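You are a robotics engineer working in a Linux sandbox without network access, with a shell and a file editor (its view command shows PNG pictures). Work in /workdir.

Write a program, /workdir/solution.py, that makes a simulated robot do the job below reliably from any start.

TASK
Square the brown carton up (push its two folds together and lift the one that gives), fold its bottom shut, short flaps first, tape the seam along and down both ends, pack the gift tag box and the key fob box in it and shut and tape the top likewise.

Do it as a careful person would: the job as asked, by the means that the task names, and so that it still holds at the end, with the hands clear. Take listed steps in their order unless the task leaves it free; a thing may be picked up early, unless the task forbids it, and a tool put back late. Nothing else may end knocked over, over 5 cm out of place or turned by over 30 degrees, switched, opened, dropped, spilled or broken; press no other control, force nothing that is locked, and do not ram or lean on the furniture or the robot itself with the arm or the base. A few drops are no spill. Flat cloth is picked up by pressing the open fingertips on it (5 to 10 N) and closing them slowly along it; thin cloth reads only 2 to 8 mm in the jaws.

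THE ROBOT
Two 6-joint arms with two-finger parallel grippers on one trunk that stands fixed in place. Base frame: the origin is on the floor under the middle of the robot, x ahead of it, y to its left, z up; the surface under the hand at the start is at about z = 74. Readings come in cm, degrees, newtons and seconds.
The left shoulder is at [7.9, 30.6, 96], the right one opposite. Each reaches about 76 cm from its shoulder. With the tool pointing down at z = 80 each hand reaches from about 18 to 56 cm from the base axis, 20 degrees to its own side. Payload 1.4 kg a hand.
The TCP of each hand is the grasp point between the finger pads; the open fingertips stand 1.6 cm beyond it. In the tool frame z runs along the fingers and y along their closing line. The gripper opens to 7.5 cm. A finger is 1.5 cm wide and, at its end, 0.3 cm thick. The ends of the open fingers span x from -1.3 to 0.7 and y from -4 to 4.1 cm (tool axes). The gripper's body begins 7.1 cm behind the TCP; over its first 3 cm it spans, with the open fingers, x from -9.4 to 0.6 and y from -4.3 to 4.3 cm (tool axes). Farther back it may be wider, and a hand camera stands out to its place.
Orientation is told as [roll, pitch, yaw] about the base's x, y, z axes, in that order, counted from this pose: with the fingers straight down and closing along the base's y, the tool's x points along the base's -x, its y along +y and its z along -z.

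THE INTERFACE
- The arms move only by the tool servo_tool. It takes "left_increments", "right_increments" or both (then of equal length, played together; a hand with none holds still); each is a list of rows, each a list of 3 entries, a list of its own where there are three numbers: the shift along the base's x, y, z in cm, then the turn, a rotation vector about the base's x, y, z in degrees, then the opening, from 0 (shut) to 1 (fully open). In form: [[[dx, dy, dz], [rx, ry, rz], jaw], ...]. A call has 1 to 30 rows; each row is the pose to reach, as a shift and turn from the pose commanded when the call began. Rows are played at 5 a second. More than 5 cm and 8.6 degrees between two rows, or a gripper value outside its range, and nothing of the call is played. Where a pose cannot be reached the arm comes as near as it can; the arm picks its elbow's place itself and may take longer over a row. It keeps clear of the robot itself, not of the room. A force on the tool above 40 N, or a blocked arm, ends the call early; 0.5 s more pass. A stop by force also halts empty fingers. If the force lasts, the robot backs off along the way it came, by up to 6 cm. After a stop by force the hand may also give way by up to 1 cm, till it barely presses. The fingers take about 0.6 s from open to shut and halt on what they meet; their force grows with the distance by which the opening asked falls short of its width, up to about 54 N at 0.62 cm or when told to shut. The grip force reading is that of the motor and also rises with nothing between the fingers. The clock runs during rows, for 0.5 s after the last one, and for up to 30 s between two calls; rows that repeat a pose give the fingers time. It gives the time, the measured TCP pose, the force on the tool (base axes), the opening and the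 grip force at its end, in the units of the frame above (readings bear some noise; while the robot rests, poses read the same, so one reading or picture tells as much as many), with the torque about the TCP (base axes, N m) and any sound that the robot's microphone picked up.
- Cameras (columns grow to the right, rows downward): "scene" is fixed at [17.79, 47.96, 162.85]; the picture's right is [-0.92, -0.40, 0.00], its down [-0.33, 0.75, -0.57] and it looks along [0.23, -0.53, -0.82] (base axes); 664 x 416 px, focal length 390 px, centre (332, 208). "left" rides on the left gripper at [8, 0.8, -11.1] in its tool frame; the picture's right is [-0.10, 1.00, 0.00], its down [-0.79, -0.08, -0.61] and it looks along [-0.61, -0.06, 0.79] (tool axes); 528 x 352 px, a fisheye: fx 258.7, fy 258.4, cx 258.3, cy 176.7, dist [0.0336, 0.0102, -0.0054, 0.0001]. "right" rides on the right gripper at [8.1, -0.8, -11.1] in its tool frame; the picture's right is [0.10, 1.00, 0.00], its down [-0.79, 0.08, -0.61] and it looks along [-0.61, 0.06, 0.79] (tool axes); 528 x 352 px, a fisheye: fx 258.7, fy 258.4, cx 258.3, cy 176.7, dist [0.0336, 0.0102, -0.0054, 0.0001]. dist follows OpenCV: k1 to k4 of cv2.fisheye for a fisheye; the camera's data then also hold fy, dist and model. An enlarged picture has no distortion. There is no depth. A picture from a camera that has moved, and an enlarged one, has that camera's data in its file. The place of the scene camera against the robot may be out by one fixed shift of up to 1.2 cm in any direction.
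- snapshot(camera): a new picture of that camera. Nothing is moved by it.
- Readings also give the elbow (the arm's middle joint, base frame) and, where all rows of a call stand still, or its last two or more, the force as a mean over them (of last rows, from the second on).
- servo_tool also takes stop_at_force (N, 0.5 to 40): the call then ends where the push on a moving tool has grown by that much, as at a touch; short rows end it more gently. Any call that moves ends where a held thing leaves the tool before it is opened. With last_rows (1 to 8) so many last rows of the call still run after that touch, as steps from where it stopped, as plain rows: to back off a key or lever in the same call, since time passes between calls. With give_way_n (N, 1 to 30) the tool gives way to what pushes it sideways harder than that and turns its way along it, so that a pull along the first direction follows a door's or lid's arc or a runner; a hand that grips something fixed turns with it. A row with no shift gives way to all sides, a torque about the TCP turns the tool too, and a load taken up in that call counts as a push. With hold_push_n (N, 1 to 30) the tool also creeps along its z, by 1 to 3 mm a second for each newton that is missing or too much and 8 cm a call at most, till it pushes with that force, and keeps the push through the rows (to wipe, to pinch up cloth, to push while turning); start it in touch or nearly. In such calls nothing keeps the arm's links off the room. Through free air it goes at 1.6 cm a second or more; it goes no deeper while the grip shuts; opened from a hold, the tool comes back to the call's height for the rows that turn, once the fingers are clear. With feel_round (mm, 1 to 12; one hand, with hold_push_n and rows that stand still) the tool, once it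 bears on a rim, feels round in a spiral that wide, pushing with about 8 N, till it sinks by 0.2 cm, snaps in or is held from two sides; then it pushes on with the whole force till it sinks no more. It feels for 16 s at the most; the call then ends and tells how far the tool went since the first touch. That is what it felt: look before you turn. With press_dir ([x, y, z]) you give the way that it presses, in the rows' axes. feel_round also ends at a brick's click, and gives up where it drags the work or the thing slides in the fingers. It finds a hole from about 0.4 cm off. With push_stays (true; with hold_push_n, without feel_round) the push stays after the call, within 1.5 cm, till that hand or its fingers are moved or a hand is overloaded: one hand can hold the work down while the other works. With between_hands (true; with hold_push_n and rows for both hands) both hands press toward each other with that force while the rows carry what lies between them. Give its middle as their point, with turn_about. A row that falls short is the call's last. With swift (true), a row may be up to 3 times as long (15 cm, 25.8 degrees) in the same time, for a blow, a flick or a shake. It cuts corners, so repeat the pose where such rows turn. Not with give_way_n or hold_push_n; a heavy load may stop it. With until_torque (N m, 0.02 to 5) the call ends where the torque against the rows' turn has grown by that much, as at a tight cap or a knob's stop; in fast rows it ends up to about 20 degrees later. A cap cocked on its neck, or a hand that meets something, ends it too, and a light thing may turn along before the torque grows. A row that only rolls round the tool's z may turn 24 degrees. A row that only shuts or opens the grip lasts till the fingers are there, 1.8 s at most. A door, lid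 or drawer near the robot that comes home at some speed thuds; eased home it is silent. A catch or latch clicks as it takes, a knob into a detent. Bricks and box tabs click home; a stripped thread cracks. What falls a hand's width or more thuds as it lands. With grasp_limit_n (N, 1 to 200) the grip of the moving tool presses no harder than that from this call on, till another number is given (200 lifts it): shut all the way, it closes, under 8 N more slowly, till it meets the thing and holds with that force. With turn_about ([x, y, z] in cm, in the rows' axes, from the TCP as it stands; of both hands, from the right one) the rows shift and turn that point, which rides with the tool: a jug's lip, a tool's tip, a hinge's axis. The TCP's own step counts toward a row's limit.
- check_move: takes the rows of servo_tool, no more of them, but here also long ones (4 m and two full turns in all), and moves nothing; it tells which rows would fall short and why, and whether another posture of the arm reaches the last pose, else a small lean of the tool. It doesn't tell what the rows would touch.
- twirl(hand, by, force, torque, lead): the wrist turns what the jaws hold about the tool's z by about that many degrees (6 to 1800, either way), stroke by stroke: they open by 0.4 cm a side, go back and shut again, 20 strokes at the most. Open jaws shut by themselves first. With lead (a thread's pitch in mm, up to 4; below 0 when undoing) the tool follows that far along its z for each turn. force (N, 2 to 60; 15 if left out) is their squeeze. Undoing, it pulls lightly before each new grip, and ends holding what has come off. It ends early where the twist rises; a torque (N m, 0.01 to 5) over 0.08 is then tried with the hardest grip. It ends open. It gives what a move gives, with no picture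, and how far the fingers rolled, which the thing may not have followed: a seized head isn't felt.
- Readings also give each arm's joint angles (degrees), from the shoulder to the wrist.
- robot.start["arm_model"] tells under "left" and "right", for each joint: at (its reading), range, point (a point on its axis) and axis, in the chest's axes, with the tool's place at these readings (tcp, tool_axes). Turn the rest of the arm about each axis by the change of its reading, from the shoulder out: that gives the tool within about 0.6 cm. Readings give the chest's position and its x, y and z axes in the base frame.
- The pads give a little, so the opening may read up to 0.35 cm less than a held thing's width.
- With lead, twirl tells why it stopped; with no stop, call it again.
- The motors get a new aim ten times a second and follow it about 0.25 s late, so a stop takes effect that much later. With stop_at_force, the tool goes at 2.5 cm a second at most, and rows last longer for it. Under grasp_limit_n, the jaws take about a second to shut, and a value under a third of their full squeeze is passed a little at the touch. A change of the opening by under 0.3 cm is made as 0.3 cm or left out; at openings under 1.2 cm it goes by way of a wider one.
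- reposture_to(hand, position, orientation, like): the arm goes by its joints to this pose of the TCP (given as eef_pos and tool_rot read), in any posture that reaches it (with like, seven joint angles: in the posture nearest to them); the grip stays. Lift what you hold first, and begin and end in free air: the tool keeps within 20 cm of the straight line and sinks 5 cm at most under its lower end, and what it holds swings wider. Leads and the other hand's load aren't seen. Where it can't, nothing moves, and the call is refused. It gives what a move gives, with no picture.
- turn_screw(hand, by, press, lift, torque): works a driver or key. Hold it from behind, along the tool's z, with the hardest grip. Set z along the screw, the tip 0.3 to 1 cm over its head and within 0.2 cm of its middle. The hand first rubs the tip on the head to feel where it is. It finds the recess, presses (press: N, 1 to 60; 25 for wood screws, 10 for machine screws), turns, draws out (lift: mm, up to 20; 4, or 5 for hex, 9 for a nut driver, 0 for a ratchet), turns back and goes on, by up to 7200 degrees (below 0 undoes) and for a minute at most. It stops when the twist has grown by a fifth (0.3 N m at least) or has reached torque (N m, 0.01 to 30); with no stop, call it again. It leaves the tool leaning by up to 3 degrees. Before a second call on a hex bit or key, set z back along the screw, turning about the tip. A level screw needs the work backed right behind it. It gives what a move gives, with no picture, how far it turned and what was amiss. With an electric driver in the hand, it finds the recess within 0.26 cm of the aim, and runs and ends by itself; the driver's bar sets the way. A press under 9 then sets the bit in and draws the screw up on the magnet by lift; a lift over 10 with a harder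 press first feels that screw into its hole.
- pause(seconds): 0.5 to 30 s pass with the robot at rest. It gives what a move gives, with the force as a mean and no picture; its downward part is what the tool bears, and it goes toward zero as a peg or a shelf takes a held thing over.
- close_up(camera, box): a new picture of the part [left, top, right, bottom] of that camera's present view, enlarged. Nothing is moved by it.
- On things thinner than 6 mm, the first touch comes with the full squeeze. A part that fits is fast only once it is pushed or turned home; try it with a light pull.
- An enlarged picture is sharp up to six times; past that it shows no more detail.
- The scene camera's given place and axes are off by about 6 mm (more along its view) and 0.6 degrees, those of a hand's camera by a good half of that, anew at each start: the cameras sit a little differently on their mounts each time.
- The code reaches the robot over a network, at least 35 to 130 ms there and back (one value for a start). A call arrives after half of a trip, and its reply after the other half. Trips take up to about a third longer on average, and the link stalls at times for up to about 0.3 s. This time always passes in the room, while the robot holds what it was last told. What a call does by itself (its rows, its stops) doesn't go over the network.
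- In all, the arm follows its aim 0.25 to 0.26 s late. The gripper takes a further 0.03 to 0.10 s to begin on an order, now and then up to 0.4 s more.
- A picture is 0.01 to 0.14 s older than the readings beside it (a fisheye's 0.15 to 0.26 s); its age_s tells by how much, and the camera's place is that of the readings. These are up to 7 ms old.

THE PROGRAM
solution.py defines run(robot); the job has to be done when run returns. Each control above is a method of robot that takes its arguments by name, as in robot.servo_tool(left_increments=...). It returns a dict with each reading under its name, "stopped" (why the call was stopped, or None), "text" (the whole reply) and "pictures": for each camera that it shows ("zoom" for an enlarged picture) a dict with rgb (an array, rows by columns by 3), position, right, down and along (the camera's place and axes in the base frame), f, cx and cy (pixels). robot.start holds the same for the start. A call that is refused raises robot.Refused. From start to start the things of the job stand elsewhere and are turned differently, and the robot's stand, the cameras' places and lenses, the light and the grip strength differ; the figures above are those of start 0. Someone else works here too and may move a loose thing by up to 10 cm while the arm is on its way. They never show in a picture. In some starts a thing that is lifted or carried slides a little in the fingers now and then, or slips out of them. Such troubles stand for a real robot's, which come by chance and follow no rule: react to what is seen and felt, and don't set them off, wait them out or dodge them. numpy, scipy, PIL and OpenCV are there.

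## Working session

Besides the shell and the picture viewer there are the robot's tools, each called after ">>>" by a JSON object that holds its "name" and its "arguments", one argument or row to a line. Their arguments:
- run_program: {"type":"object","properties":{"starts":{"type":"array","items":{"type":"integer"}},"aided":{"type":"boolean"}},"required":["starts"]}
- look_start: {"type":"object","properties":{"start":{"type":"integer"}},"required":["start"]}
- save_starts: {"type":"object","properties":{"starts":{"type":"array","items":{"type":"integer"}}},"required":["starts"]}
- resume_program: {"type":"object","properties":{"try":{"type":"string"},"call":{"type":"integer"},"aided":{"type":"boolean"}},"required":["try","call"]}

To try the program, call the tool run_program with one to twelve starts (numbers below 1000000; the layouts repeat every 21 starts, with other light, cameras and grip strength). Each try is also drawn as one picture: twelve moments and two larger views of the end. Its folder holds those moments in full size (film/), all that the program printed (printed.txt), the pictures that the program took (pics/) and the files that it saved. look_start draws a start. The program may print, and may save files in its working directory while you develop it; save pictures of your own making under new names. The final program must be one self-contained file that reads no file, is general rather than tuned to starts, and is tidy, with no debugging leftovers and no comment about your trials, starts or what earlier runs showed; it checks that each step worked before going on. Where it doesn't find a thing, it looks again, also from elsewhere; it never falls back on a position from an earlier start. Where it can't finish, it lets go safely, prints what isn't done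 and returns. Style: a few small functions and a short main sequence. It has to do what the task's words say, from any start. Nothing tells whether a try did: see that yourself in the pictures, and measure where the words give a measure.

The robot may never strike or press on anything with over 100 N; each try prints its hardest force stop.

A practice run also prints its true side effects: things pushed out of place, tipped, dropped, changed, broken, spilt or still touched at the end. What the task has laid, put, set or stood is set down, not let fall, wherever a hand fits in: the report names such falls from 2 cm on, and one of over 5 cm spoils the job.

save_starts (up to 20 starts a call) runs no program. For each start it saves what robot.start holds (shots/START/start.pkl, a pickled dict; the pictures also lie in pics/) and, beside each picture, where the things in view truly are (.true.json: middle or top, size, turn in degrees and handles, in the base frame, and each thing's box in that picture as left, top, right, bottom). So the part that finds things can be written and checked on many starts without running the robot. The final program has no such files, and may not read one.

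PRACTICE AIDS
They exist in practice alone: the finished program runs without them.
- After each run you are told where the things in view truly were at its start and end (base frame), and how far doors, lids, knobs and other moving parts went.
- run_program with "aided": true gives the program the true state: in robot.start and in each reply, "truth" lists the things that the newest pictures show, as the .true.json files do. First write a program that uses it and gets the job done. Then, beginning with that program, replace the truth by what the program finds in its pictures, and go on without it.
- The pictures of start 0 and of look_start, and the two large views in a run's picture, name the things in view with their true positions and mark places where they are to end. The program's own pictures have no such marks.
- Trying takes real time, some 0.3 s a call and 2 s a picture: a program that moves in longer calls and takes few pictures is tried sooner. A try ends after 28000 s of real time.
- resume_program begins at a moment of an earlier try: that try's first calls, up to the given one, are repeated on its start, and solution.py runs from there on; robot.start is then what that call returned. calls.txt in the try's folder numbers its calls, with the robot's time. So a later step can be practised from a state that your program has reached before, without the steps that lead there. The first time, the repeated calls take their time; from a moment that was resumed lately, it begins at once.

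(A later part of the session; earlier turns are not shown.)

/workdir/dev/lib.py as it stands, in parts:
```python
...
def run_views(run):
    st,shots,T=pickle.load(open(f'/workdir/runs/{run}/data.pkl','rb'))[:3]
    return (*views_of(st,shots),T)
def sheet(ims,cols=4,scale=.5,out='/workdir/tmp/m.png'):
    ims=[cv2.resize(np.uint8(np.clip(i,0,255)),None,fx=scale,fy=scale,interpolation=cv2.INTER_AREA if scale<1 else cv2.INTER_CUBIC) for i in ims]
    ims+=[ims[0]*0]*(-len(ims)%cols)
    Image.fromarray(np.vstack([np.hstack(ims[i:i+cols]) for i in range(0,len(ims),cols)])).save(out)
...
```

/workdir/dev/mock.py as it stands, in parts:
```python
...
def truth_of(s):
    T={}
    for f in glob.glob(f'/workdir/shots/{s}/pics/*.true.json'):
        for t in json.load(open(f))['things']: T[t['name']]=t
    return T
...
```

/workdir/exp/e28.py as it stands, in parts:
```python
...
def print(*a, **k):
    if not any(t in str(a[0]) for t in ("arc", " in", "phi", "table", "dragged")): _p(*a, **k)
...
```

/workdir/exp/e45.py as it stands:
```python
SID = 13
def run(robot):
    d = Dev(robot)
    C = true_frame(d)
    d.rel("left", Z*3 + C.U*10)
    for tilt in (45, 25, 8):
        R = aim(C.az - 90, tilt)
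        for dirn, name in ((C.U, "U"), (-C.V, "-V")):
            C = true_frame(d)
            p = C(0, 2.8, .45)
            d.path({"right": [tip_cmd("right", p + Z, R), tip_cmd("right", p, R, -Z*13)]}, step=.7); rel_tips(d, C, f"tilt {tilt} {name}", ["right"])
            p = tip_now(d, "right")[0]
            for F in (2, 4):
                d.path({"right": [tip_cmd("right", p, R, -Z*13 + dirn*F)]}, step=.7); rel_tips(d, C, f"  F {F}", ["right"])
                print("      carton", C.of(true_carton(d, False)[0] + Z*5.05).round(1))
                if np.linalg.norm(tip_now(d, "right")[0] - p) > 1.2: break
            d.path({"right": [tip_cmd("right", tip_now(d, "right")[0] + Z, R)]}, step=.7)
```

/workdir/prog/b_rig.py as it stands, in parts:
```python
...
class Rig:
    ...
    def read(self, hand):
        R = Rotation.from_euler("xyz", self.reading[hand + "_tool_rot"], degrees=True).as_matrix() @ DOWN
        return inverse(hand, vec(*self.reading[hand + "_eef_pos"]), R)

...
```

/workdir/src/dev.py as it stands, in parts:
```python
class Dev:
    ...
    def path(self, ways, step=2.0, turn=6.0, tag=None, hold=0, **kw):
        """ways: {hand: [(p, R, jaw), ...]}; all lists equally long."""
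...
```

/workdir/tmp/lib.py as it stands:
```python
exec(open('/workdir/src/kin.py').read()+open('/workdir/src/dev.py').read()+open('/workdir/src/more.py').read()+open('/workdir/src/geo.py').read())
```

```bash
cd /workdir && ls runs | tr '\n' ' '; for r in 074 075 076 077 078 079; do echo "## $r"; cat runs/${r}*/printed.txt | grep -v '^   \[' | cut -c1-190 | head -34; done
```

```text
002_start1 003_start1 004_start1 005_start6 006_start16 007_start16 008_start13 008_start6 009_start6 010_start6 011_start6 012_start6 013_start6 014_start6 015_start6 016_start6 017_start6 018_start6 019_start6 020_start6 021_start6 022_start6 023_start6 024_start6 025_start6 026_start6 027_start6 028_start6 029_start6 030_start6 031_start6 032_start6 033_start6 034_start6 035_start6 036_start6 037_start13 038_start13 039_start13 040_start13 041_start13 042_start13 043_start13 044_start13 045_start13 046_start13 047_start34 047_start55 047_start76 048_start13 049_start13 050_start13 051_start13 052_start13 053_start13 054_start13 055_start13 056_start13 057_start13 058_start13 059_start13 060_start13 061_start13 062_start13 063_start13 064_start13 065_start13 066_start13 067_start13 068_start13 069_start13 070_start13 071_start13 072_start13 073_start13 074_start13 075_start13 076_start13 077_start13 078_start13 079_start13 080_start13 081_start13 082_start13 083_start13 084_start13 085_start10 085_start16 085_start20 085_start8 086_start12 086_start19 087_start19 ## 074
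[130] edge -12.4 0.5 roller [-12.   -0.1   0.8] alpha 87.9 axis [ 0.  1. -0.] F [-3.   0.4  1. ] left [ 2.   0.2 -0.2]  
[131] edge -12.2 1.3 roller [-10.2  -0.    1.6] alpha 89.8 axis [-0.02  1.   -0.01] F [-0.6 -0.1  1. ] left [ 2.   0.2 -0.2]  
[132] edge -11.6 1.8 roller [-9.9 -0.1  1.6] alpha 89.7 axis [-0.02  1.    0.  ] F [ 0.3 -0.6  0. ] left [ 2.   0.2 -0.2]  
[133] edge -10.8 1.7 roller [-10.5   0.1   1.6] alpha 87.7 axis [-0.  1.  0.] F [0.3 0.1 1.2] left [ 2.   0.2 -0.2]  
[134] edge -10.5 1.5 roller [-10.5   0.1   1.4] alpha 87.2 axis [ 0.  1. -0.] F [ 0.1 -0.5  4.9] left [ 2.   0.2 -0.3]  ['heard: snap, rip']
[135] top -9 roller [-10.   -0.    1.4] alpha 85.9 axis [ 0.01  1.   -0.  ] F [-0.5 -0.1  5.6] left [ 2.   0.2 -0.3]  
[136] top -7.5 roller [-8.8 -0.1  1.4] alpha 85.5 axis [ 0.01  1.   -0.  ] F [-0.6 -0.1  5.6] left [ 2.   0.2 -0.3]  ['heard: rip']
[137] top -6 roller [-7.1 -0.2  1.4] alpha 85.5 axis [ 0.01  1.   -0.  ] F [-0.6 -0.5  5.3] left [ 2.   0.2 -0.3]  
[139] hop roller [-7.1 -0.2  1.4] alpha 85.6 axis [ 0.01  1.   -0.  ] F [-0.6 -0.4  5.4] left [3.  0.  1.3]  
[140] free roller [-7.1 -0.2  1.4] alpha 85.7 axis [ 0.01  1.   -0.  ] F [-0.5 -0.4  5.4] left [14.1 -0.1  3.7]  
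[142] top -3 roller [-3.6 -0.   1.4] alpha 74.7 axis [ 0.01  1.   -0.  ] F [-0.3 -0.5  5.4] left [15.5 -4.4  3.9]  ['heard: rip, rip']
[143] top 0 roller [-0.5  0.1  1.4] alpha 60.0 axis [0.01 1.   0.  ] F [-0.3 -0.2  5.6] left [17. -9.  4.]  ['heard: rip, rip']
[144] top 4 roller [3.9 0.3 1.4] alpha 45.1 axis [0.01 1.   0.01] F [0.6 0.8 6.4] left [ 19.  -15.1   3.9]  ['heard: rip, rip']
## 075
[145] top 6 roller [5.8 0.3 1.3] alpha 36.5 axis [0.01 1.   0.  ] F [0.1 0.3 5.4] left [ 19.  -15.1   3.9]  ['heard: rip']
[146] top 8 roller [7.7 0.2 1.3] alpha 28.2 axis [0.01 1.   0.  ] F [-0.7 -0.3  5.3] left [ 19.  -15.1   3.9]  ['heard: rip']
[147] top 9.7 roller [9.4 0.2 1.3] alpha 28.0 axis [0.01 1.   0.  ] F [-0.5 -0.2  5.5] left [ 19.  -15.1   3.9]  ['heard: rip']
[150] held roller [9.4 0.5 1.2] alpha 27.7 axis [0.01 1.   0.01] F [-0.3  0.2  5.4] left [ 2.3 -3.4 -0.3]  
SHORT 152 ['right hand out of reach, approached as far as the arm can: row 7 (row 7: the arm would meet the other arm; short by 0.6 cm and 1.0 degrees)']
## 076
[145] top roller [9.2 0.4 1.3] alpha 25.8 axis [0.01 1.   0.  ] F [-0.8 -0.3  5.5] left [ 19.  -15.1   3.9]  ['heard: rip, rip, rip']
[148] held roller [9.3 0.3 1.3] alpha 25.9 axis [0.01 1.   0.  ] F [-0.6 -0.3  5.5] left [-4.2 -4.  -0.5]  
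[149] edge roller [12.6 -0.2 -0.2] alpha 26.5 axis [ 0.    1.   -0.01] F [0.9 0.  0.5] left [-4.2 -4.  -0.5]  
[150] down -0.8 roller [13.5 -0.5 -2.8] alpha 28.9 axis [-0.02  1.    0.01] F [1.9 0.7 4.1] left [-5.5 -3.8  0.8] stopped in row 7 (left hand): the arm was blocked (hand on something outside
[151] down -1.5 roller [10.5  0.4  1.5] alpha 20.6 axis [ 0.02  1.   -0.01] F [2.2 0.8 3.6] left [-5.2 -3.7  0.6] stopped in row 30 (left hand): the arm was blocked (hand on something outsid
[152] down -2.2 roller [8.6 2.7 1.5] alpha 17.7 axis [0.1  0.99 0.03] F [2.4 0.7 3.5] left [-5.4 -3.6  0.7] stopped in row 30 (left hand): the arm was blocked (hand on something outside); th
[153] down -2.9 roller [7.9 3.2 1.5] alpha 16.1 axis [0.11 0.99 0.04] F [2.4 0.7 3.4] left [-5.6 -3.4  0.8] stopped in row 30 (left hand): the arm was blocked (hand on something outside); th
[154] down -3.6 roller [7.5 3.5 1.5] alpha 15.0 axis [0.11 0.99 0.05] F [2.4 0.7 3.4] left [-5.6 -3.3  0.7] stopped in row 30 (left hand): the arm was blocked (hand on something outside); th
[155] down -4.3 roller [7.3 3.8 1.4] alpha 14.2 axis [0.13 0.99 0.05] F [2.4 0.7 3.3] left [-5.2 -3.3  0.6] stopped in row 30 (left hand): the arm was blocked (hand on something outside); th
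[156] down -5 roller [6.9 3.9 1.5] alpha 12.0 axis [0.13 0.99 0.06] F [2.4 0.7 3.2] left [-5.4 -3.1  0.6] stopped in row 30 (left hand): the arm was blocked (hand on something outside); the 
[157] down -5.7 roller [6.6 4.2 1.4] alpha 11.0 axis [0.14 0.99 0.06] F [2.4 0.7 3.1] left [-5.5 -3.1  0.6] stopped in row 30 (left hand): the arm was blocked (hand on something outside); th
[158] down -6.4 roller [6.4 4.3 1.4] alpha 9.7 axis [0.14 0.99 0.07] F [2.4 0.6 3. ] left [-5.7 -2.9  0.8] stopped in row 30 (left hand): the arm was blocked (hand on something outside); the
[159] down -7.2 roller [6.1 4.4 1.4] alpha 8.0 axis [0.14 0.99 0.08] F [2.3 0.6 2.9] left [-5.7 -2.9  0.8] stopped in row 30 (left hand): the arm was blocked (hand on something outside); the
[160] off 12.5 roller [8.9 1.5 0.2] alpha 15.0 axis [ 0.07  1.   -0.  ] F [-0.8  0.8 10.4] left [-4.3 -3.3 -0.7]  
[161] off 13.2 roller [9.8 1.  0.1] alpha 15.3 axis [ 0.05  1.   -0.01] F [-0.6  0.2 10.7] left [-4.3 -3.3 -0.7]  
[162] off 14.5 roller [11.2  0.8  0.1] alpha 15.3 axis [ 0.04  1.   -0.  ] F [-0.7 -0.3 10.7] left [-4.3 -3.3 -0.7]  
[163] pause roller [11.2  0.8  0.1] alpha 15.3 axis [ 0.04  1.   -0.  ] F [-0.7 -0.3 10.7] left [-4.3 -3.3 -0.7]  
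[164] side 2 roller [15.1  1.7 -6.6] alpha 31.8 axis [ 0.01  1.   -0.03] F [2.2 1.  1. ] left [-4.3 -3.3 -0.7]  
SHORT 165 ["right hand out of reach, approached as far as the arm can: row 2 (row 2: the arm would meet the robot's body; short by 0.9 cm and 0.0 degrees)"]
## 077
[150] down -0.8 roller [12.   0.2 -0.4] alpha 25.8 axis [ 0.01  1.   -0.01] F [ 5.3 -0.   0.2] left [-4.2 -4.  -0.6]  ['heard: rip']
[151] down -1.5 roller [12.   0.2 -0.9] alpha 26.0 axis [ 0.01  1.   -0.01] F [5.7 0.2 0.6] left [-4.2 -4.  -0.6]  
[152] down -2.2 roller [12.1  0.2 -1.7] alpha 25.9 axis [ 0.01  1.   -0.01] F [5.7 0.2 0.5] left [-4.2 -4.  -0.6]  ['heard: rip']
[153] down -2.9 roller [12.1  0.2 -2.3] alpha 25.8 axis [ 0.01  1.   -0.01] F [5.5 0.3 0.3] left [-4.2 -4.  -0.6]  
[154] down -3.6 roller [12.1  0.2 -3. ] alpha 25.8 axis [ 0.02  1.   -0.01] F [5.6 0.3 0.5] left [-4.2 -4.  -0.6]  
[155] down -4.3 roller [12.1  0.2 -3.6] alpha 25.9 axis [ 0.02  1.   -0.01] F [5.7 0.4 0.5] left [-4.2 -4.  -0.6]  ['heard: rip']
[156] down -5 roller [12.1  0.1 -4.4] alpha 25.9 axis [ 0.02  1.   -0.01] F [5.6 0.3 0.5] left [-4.2 -4.  -0.6]  
[157] down -5.7 roller [12.1  0.2 -5.2] alpha 25.8 axis [ 0.02  1.   -0.01] F [5.6 0.3 0.5] left [-4.2 -4.  -0.6]  
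[158] down -6.4 roller [12.1  0.1 -6. ] alpha 25.8 axis [ 0.02  1.   -0.01] F [5.6 0.3 0.5] left [-4.2 -4.  -0.6]  
[159] down -7.2 roller [12.1  0.2 -6.7] alpha 25.8 axis [ 0.02  1.   -0.01] F [5.6 0.3 0.5] left [-4.2 -4.  -0.6]  
[160] off 12.5 roller [12.5 -0.1 -7. ] alpha 26.4 axis [ 0.01  1.   -0.01] F [0.3 0.2 0.2] left [-4.2 -4.  -0.6]  
[161] off 13.2 roller [13.2 -0.1 -7.1] alpha 26.3 axis [ 0.    1.   -0.01] F [ 0.1 -0.  -0. ] left [-4.2 -3.9 -0.5]  
[162] off 14.5 roller [14.6 -0.2 -7.1] alpha 26.4 axis [ 0.    1.   -0.01] F [ 0.2 -0.1  0.2] left [-4.2 -3.9 -0.5]  
[163] pause roller [14.6 -0.3 -7. ] alpha 26.4 axis [ 0.    1.   -0.01] F [ 0.2 -0.2  0.3] left [-4.2 -3.9 -0.5]  
[164] side 0 roller [15.1  0.  -6.2] alpha 34.1 axis [ 0.01  1.   -0.  ] F [0.5 0.4 0.5] left [-4.2 -3.9 -0.5]  
[165] side 2 roller [16.1  1.7 -4. ] alpha 40.4 axis [ 0.    1.   -0.01] F [-0.2 -0.6 -0.1] left [-4.2 -3.9 -0.5]  
[166] side 4 roller [16.2  3.5 -2. ] alpha 40.5 axis [ 0.    1.   -0.01] F [-0.3 -1.1 -0. ] left [-4.2 -3.9 -0.5]  
## 078
[158] tilt 35 roller [12.   0.  -5.4] alpha 34.7 axis [ 0.01  1.   -0.01] F [5.7 0.1 0.7] left [-4.2 -4.  -0.6]  
[159] tilt 44 roller [12.  -0.1 -5.5] alpha 44.0 axis [ 0.01  1.   -0.01] F [ 3.1 -0.   0.5] left [-4.2 -3.9 -0.6]  
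SHORT 160 ['right hand out of reach, approached as far as the arm can: row 5 (row 5: the arm would meet the other arm; short by 0.7 cm and 2.0 degrees)']
## 079
[171] back roller [15.2 -0.  -4. ] alpha 40.2 axis [ 0.    1.   -0.01] F [0.9 0.8 0.9] left [ 24.4 -34.    3.3]  
[172] tilt 44 roller [12.4 -0.1 -6.5] alpha 44.0 axis [ 0.  1. -0.] F [0.4 0.4 0.5] left [ 24.4 -34.    3.3]  
[173] tilt 52 roller [12.7 -0.3 -6.6] alpha 52.2 axis [-0.    1.   -0.01] F [-0.1 -0.5  0.1] left [ 24.4 -34.    3.3]  
[174] tilt 58 roller [13.  -0.5 -6.5] alpha 58.4 axis [-0.01  1.   -0.01] F [-0.4 -1.5 -1. ] left [ 24.4 -34.    3.3]  
[175] tilt 64 roller [13.4 -0.5 -6.4] alpha 64.6 axis [-0.    1.   -0.01] F [ 0.2 -0.5 -0. ] left [ 24.4 -34.    3.3]  
[176] tilt 70 roller [13.6 -0.6 -6.3] alpha 70.5 axis [-0.01  1.   -0.02] F [ 0.1 -1.  -0.5] left [ 24.4 -34.    3.3]  
[177] tilt 78 roller [13.7 -0.8 -6. ] alpha 78.3 axis [-0.01  1.   -0.02] F [ 0.2 -0.9 -0.3] left [ 24.4 -34.    3.3]  
[178] off 14.5 roller [14.6 -0.  -6.1] alpha 78.1 axis [-0.  1. -0.] F [-0.2 -2.3 -2.7] left [ 24.4 -34.    3.3]  
[179] off 16 roller [16.1 -0.2 -5.6] alpha 78.2 axis [-0.    1.   -0.01] F [ 0.1 -0.3 -0.2] left [ 24.4 -34.    3.3]  
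[180] off 18 roller [18.1 -0.2 -5. ] alpha 78.2 axis [-0.    1.   -0.01] F [-0.  -1.  -0.8] left [ 24.4 -34.    3.3]  ['heard: snap']
[181] off 20 roller [20.1 -0.3 -2.8] alpha 78.3 axis [-0.    1.   -0.01] F [ 0.  -0.8 -0.4] left [ 24.4 -34.    3.3]  
[182] off 21 roller [21.1 -0.4  0.2] alpha 78.4 axis [ 0.    1.   -0.01] F [ 0.1 -0.7 -0.4] left [ 24.4 -34.    3.3]  
[183] off 21 roller [21.1 -0.4  4.2] alpha 78.4 axis [ 0.    1.   -0.01] F [ 0.  -0.9 -0.5] left [ 24.4 -34.    3.3]  
```

```bash
cd /workdir && grep -l "arc" runs/*/printed.txt | tr '\n' ' '; f=$(grep -l " arc " runs/*/printed.txt | tail -2); for x in $f; do echo $x; grep -A1 -E " (table|in|arc) " $x | cut -c1-150 | head -30; done; python3 - <<'EOF'
import sys; sys.path.insert(0,'/workdir/dev')
from mock import *
for s in range(21):
    T=truth_of(s); c=T['brown carton']; g=T.get('gun') or [v for k,v in T.items() if 'gun' in k][0]
    f=lambda t:'(%.0f,%.0f,%.0f)'%(t['centre'][0],t['centre'][1],t['yaw'])
    print(s,f(c),f(T['gift tag box']),f(T['key fob box']),f(g),[ (h['point'] if isinstance(h,dict) and 'point' in h else h) for h in g.get('handles',[])][:1])
print([k for k in T if 'carton' not in k])
EOF
```

```text
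runs/007_start16/printed.txt runs/014_start6/printed.txt runs/017_start6/printed.txt runs/018_start6/printed.txt runs/019_start6/printed.txt runs/020_start6/printed.txt runs/021_start6/printed.txt runs/022_start6/printed.txt runs/038_start13/printed.txt runs/039_start13/printed.txt runs/041_start13/printed.txt runs/043_start13/printed.txt runs/041_start13/printed.txt
[18] table l [43.5 11.5 73.5] F [ 0. -0.  3.] r [ 41.8 -29.   74. ] F [ 0. -0.  4.]  
[24] in l [43.9  9.9 73.6] F [0. 4. 5.] r [ 41.6 -26.9  74.4] F [-0. -1. -0.]  
[25] arc l [43.8  9.8 73.6] F [1. 5. 1.] r [ 41.5 -26.6  74.4] F [-0. -5. -1.]  
2.0
[26] arc l [43.8  9.7 73.7] F [1. 9. 1.] r [ 41.4 -26.5  75.5] F [-1. -8. -1.]  
2.0
[27] arc l [43.8  9.6 73.8] F [ 1. 14.  1.] r [ 41.3 -26.3  75.7] F [ -1. -14.  -0.]  
2.0
[28] arc l [43.8  9.5 73.8] F [ 1. 17.  0.] r [ 41.3 -26.2  75.7] F [ -1. -16.  -1.]  
2.0
[29] arc l [43.7  9.4 73.8] F [ 1. 20.  0.] r [ 41.4 -26.1  75.9] F [ -1. -19.   1.]  
2.0
[30] arc l [43.7  9.3 73.8] F [ 2. 23. -0.] r [ 41.4 -26.   75.9] F [ -1. -22.   0.]  
2.0
[31] arc l [43.8  9.2 73.8] F [ 2. 25. -1.] r [ 41.5 -25.9  75.9] F [ -1. -25.   1.]  
2.0
[32] arc l [43.8  9.1 73.9] F [ 2. 28. -1.] r [ 41.5 -25.8  75.8] F [ -1. -27.   0.]  
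2.0
runs/043_start13/printed.txt
[18] table l [42.3 12.8 73.5] F [-0.  0.  3.] r [ 42.8 -27.9  74. ] F [ 0. -0.  4.]  
[24] in l [42.8 11.2 73.5] F [-0.  4.  5.] r [ 42.7 -25.7  75.1] F [-0. -1. -0.]  
[25] arc l [42.8 11.1 73.6] F [0. 6. 2.] r [ 42.5 -25.5  75.1] F [-0. -5. -1.]  
2.0
[26] arc l [42.8 10.9 73.7] F [ 0. 14.  1.] r [ 42.3 -25.1  76.1] F [ -0. -13.  -0.]  
5.5
[28] arc l [43.1 11.5 73.6] F [0. 4. 1.] r [ 42.8 -10.9  89.9] F [ 0. -2.  1.]  
87.9
[29] arc l [43.  11.6 73.5] F [0. 2. 2.] r [42.5 -1.3 85.8] F [-0. -2.  4.]  
135.0
[30] arc l [43.  11.6 73.5] F [0. 2. 2.] r [ 42.4 -15.7  88.7] F [-0. -0.  1.]  
73.9Traceback (most recent call last):
  File "<stdin>", line 4, in <module>
IndexError: list index out of range
```

```bash
cd /workdir && python3 - <<'EOF'
import sys; sys.path.insert(0,'/workdir/dev')
from mock import *
for s in range(21):
    T=truth_of(s); 
    f=lambda n:'(%.0f,%.0f,%.0f)'%(T[n]['centre'][0],T[n]['centre'][1],T[n]['yaw']) if n in T else '-'
    print(s,f('brown carton'),f('gift tag box'),f('key fob box'),f('gun'),T.get('gun',{}).get('handles'))
print([k for k in T if 'carton' not in k]); print(T['gun'])
EOF
cat runs/077*/printed.txt | head -5 | cut -c1-150; sed -n 1,200p exp/e45.py | head -0; grep -v '^   \[' runs/073*/printed.txt | cut -c1-170 | head -24
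```

```text
0 (45,-26,-101) (64,-5,-51) (58,9,59) - None
1 (44,-17,-104) (52,2,69) (53,13,-109) - None
2 (52,-11,-90) (65,11,-63) (50,19,-171) - None
3 (48,-6,-76) (52,15,88) (46,26,-95) - None
4 (46,-16,-81) (53,2,-98) (57,15,171) - None
5 - (52,-3,21) (54,12,-142) - None
6 (51,-11,-90) (61,9,-160) (52,20,-180) - None
7 (54,-9,-95) (53,11,-111) (44,24,152) - None
8 (56,-34,-107) (62,-7,-52) (51,6,172) - None
9 (49,-11,-78) (55,7,107) (54,21,62) - None
10 (45,-6,-45) (56,15,-72) (39,27,91) - None
11 (46,-22,-86) (51,-4,-108) (53,10,145) - None
12 (48,-15,-79) (63,-0,82) (51,11,-20) - None
13 (45,-12,-90) (62,8,-69) (48,22,-135) - None
14 (53,-18,-114) (58,4,-94) (60,15,65) - None
15 (46,-16,-107) (56,5,-92) (58,16,-48) - None
16 (40,-5,-89) (52,12,-81) (34,26,-155) - None
17 (48,-6,-85) (54,13,-113) (55,26,-150) - None
18 (48,-9,-93) (59,10,88) (42,21,-88) - None
19 (46,-17,-88) (57,1,-85) (49,13,4) - None
20 - - - - None
[]
[150] down -0.8 roller [12.   0.2 -0.4] alpha 25.8 axis [ 0.01  1.   -0.01] F [ 5.3 -0.   0.2] left [-4.2 -4.  -0.6]  ['heard: rip']
[151] down -1.5 roller [12.   0.2 -0.9] alpha 26.0 axis [ 0.01  1.   -0.01] F [5.7 0.2 0.6] left [-4.2 -4.  -0.6]  
[152] down -2.2 roller [12.1  0.2 -1.7] alpha 25.9 axis [ 0.01  1.   -0.01] F [5.7 0.2 0.5] left [-4.2 -4.  -0.6]  ['heard: rip']
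[153] down -2.9 roller [12.1  0.2 -2.3] alpha 25.8 axis [ 0.01  1.   -0.01] F [5.5 0.3 0.3] left [-4.2 -4.  -0.6]  
[154] down -3.6 roller [12.1  0.2 -3. ] alpha 25.8 axis [ 0.02  1.   -0.01] F [5.6 0.3 0.5] left [-4.2 -4.  -0.6]  
[130] edge 0 roller [-12.3   0.2   0.1] alpha 87.4 axis [0.01 1.   0.  ] F [-3.9  0.1  0. ] left [ 2.   0.2 -0.2]  ['heard: rip']
[131] edge 30 roller [-12.3   0.5   0.1] alpha 87.3 axis [0.01 1.   0.02] F [-3.7 -0.3  0.8] left [ 2.   0.2 -0.2]  
[132] edge 60 roller [-12.4   1.3  -0.5] alpha 87.3 axis [0.02 1.   0.04] F [-2.7  0.2  1. ] left [ 2.   0.2 -0.2]  
[133] edge 90 roller [-12.5   1.7  -1.2] alpha 87.0 axis [0.04 1.   0.06] F [-1.2 -0.6 -0.2] left [ 2.   0.2 -0.2]  
[134] top -10 roller [-12.4   2.3  -2. ] alpha 85.7 axis [0.05 0.99 0.09] F [-2.2 -0.3  0.1] left [ 2.2  0.2 -0.3]  
[135] top -8.5 roller [-12.3   2.3  -2. ] alpha 83.8 axis [0.08 0.99 0.08] F [-3.2 -0.5 -0.3] left [ 2.2  0.2 -0.3]  
[136] top -7 roller [-12.2   2.4  -1.8] alpha 82.1 axis [0.09 0.99 0.08] F [-4.  -0.6 -0.5] left [ 2.3  0.2 -0.3]  
[138] top -5 roller [-10.1   2.4  -1.6] alpha 81.5 axis [0.08 0.99 0.08] F [-4.2 -0.5 -0.5] left [ 4.2  0.1 -0.1]  
[139] top -3 roller [-8.1  2.5 -1.6] alpha 81.3 axis [0.08 0.99 0.08] F [-4.3 -0.5 -0.4] left [ 6.1  0.1 -0.1]  
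[140] top -1 roller [-6.2  2.6 -1.7] alpha 81.4 axis [0.08 0.99 0.09] F [-4.3 -0.4 -0.2] left [ 8.  0. -0.]  
[142] free roller [-0.8  3.3 -2.3] alpha 89.2 axis [0.02 0.99 0.12] F [-0.5  0.1  0.9] left [13.5 -0.   4.3]  ['heard: snap']Traceback (most recent call last):
  File "<stdin>", line 7, in <module>
KeyError: 'gun'
```

```bash
cd /workdir && cat > tmp/g1.py <<'EOF'
exec(open('/workdir/dev/lib.py').read())
ims=[]
for run in ('085_start8','085_start10','085_start20'):
    rig,V,T=run_views(run); ims+=[V[-1].rgb,V[3].rgb]; print(T['gun'])
sheet(ims,2,.9)
EOF
python3 tmp/g1.py
```

```text
Traceback (most recent call last):
  File "/workdir/tmp/g1.py", line 4, in <module>
    rig,V,T=run_views(run); ims+=[V[-1].rgb,V[3].rgb]; print(T['gun'])
                                                             ~^^^^^^^
KeyError: 'gun'
```

View /workdir/tmp/m.png

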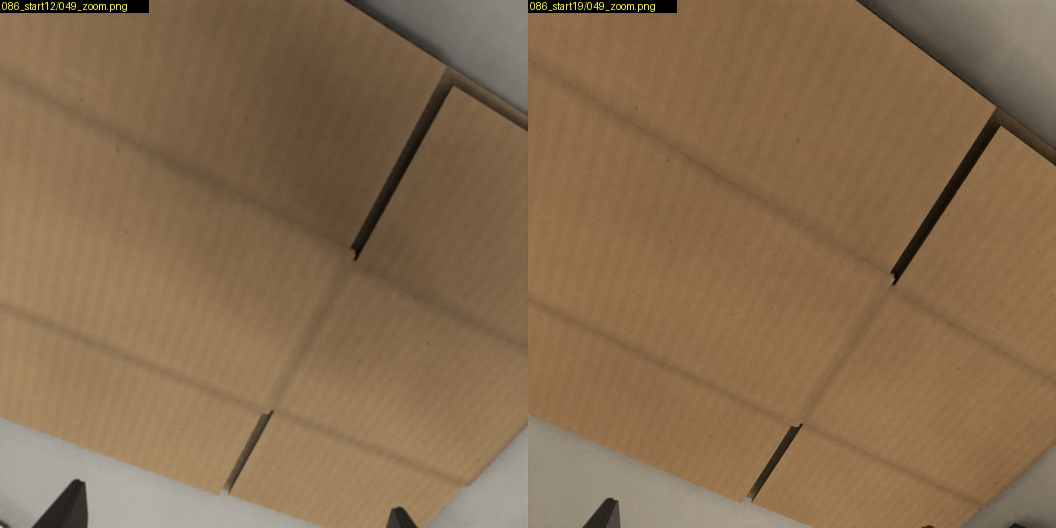

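```bash
cd /workdir && cat > tmp/g1.py <<'EOF'
exec(open('/workdir/dev/lib.py').read())
ims=[]
for run in ('085_start8','085_start10','085_start20'):
    rig,V,T=run_views(run); ims+=[V[-1].rgb,V[3].rgb]; print({k:v for k,v in T.items() if 'carton' not in k and 'box' not in k})
sheet(ims,2,.9)
for s in range(21):
    T=truth_of(s); g=[v for k,v in T.items() if 'carton' not in k and 'box' not in k]
    print(s,[(v['name'],v.get('centre'),v.get('yaw'),v.get('handles')) for v in g][:2])
EOF
python3 tmp/g1.py | cut -c1-330
```

```text
{'yellow t-shirt': {'name': 'yellow t-shirt', 'centre': [85.4, 7.3, 76.2], 'corners': [[79.8, 18.9, 74.5], [74.3, 5.5, 75.5], [85.7, -2.2, 75.6], [96.0, 10.4, 75.0]], 'top_z': 80.5, 'own_corners': [[80.3, 5.0, 74.3], [85.8, 7.9, 74.2], [88.6, 1.1, 74.1], [81.0, 18.8, 74.1]], 'lies_open': 0.22, 'neck': [89.9, 10.8, 74.2]}, 'leafl
{'leaflet': {'name': 'leaflet', 'centre': [84.5, -7.0, 87.3], 'size': [42.0, 19.3, 26.5], 'yaw': -80.0, 'tilt': 0, 'foot_top_z': [74.0, 100.5]}, 'blue tape gun': {'name': 'blue tape gun', 'centre': [52.8, -47.3, 76.9], 'size': [30.7, 12.5, 5.8], 'yaw': 2.0, 'tilt': 0, 'foot_top_z': [74.0, 79.8], 'handles': [[43.5, -49.3, 76.9]]}
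{'yellow t-shirt': {'name': 'yellow t-shirt', 'centre': [85.4, 27.3, 76.2], 'corners': [[79.8, 38.9, 74.5], [74.3, 25.5, 75.5], [85.7, 17.8, 75.6], [96.0, 30.4, 75.0]], 'top_z': 80.5, 'own_corners': [[80.3, 25.0, 74.3], [85.8, 27.9, 74.2], [88.6, 21.1, 74.1], [81.0, 38.8, 74.1]], 'lies_open': 0.22, 'neck': [89.9, 30.8, 74.2]}, '
0 []
1 [('blue tape gun', [47.1, -56.3, 76.9], 0.0, [[37.7, -58.1, 76.9]])]
2 []
3 [('blue tape gun', [54.3, -45.0, 76.9], 16.0, [[45.8, -49.3, 76.9]])]
4 []
5 []
6 [('blue tape gun', [52.2, -50.2, 76.9], 0.0, [[42.8, -51.9, 76.9]])]
7 [('blue tape gun', [49.0, -44.9, 76.9], -18.0, [[39.6, -43.7, 76.9]])]
8 []
9 []
10 []
11 []
12 []
13 [('blue tape gun', [59.5, -46.9, 76.9], -22.0, [[50.1, -44.9, 76.9]])]
14 [('blue tape gun', [56.0, -55.1, 76.9], 25.0, [[48.3, -60.6, 76.9]])]
15 [('blue tape gun', [55.5, -56.7, 76.9], 8.0, [[46.4, -59.6, 76.9]])]
16 [('blue tape gun', [43.1, -43.8, 76.9], 17.0, [[34.7, -48.2, 76.9]])]
17 []
18 []
19 []
20 []
```

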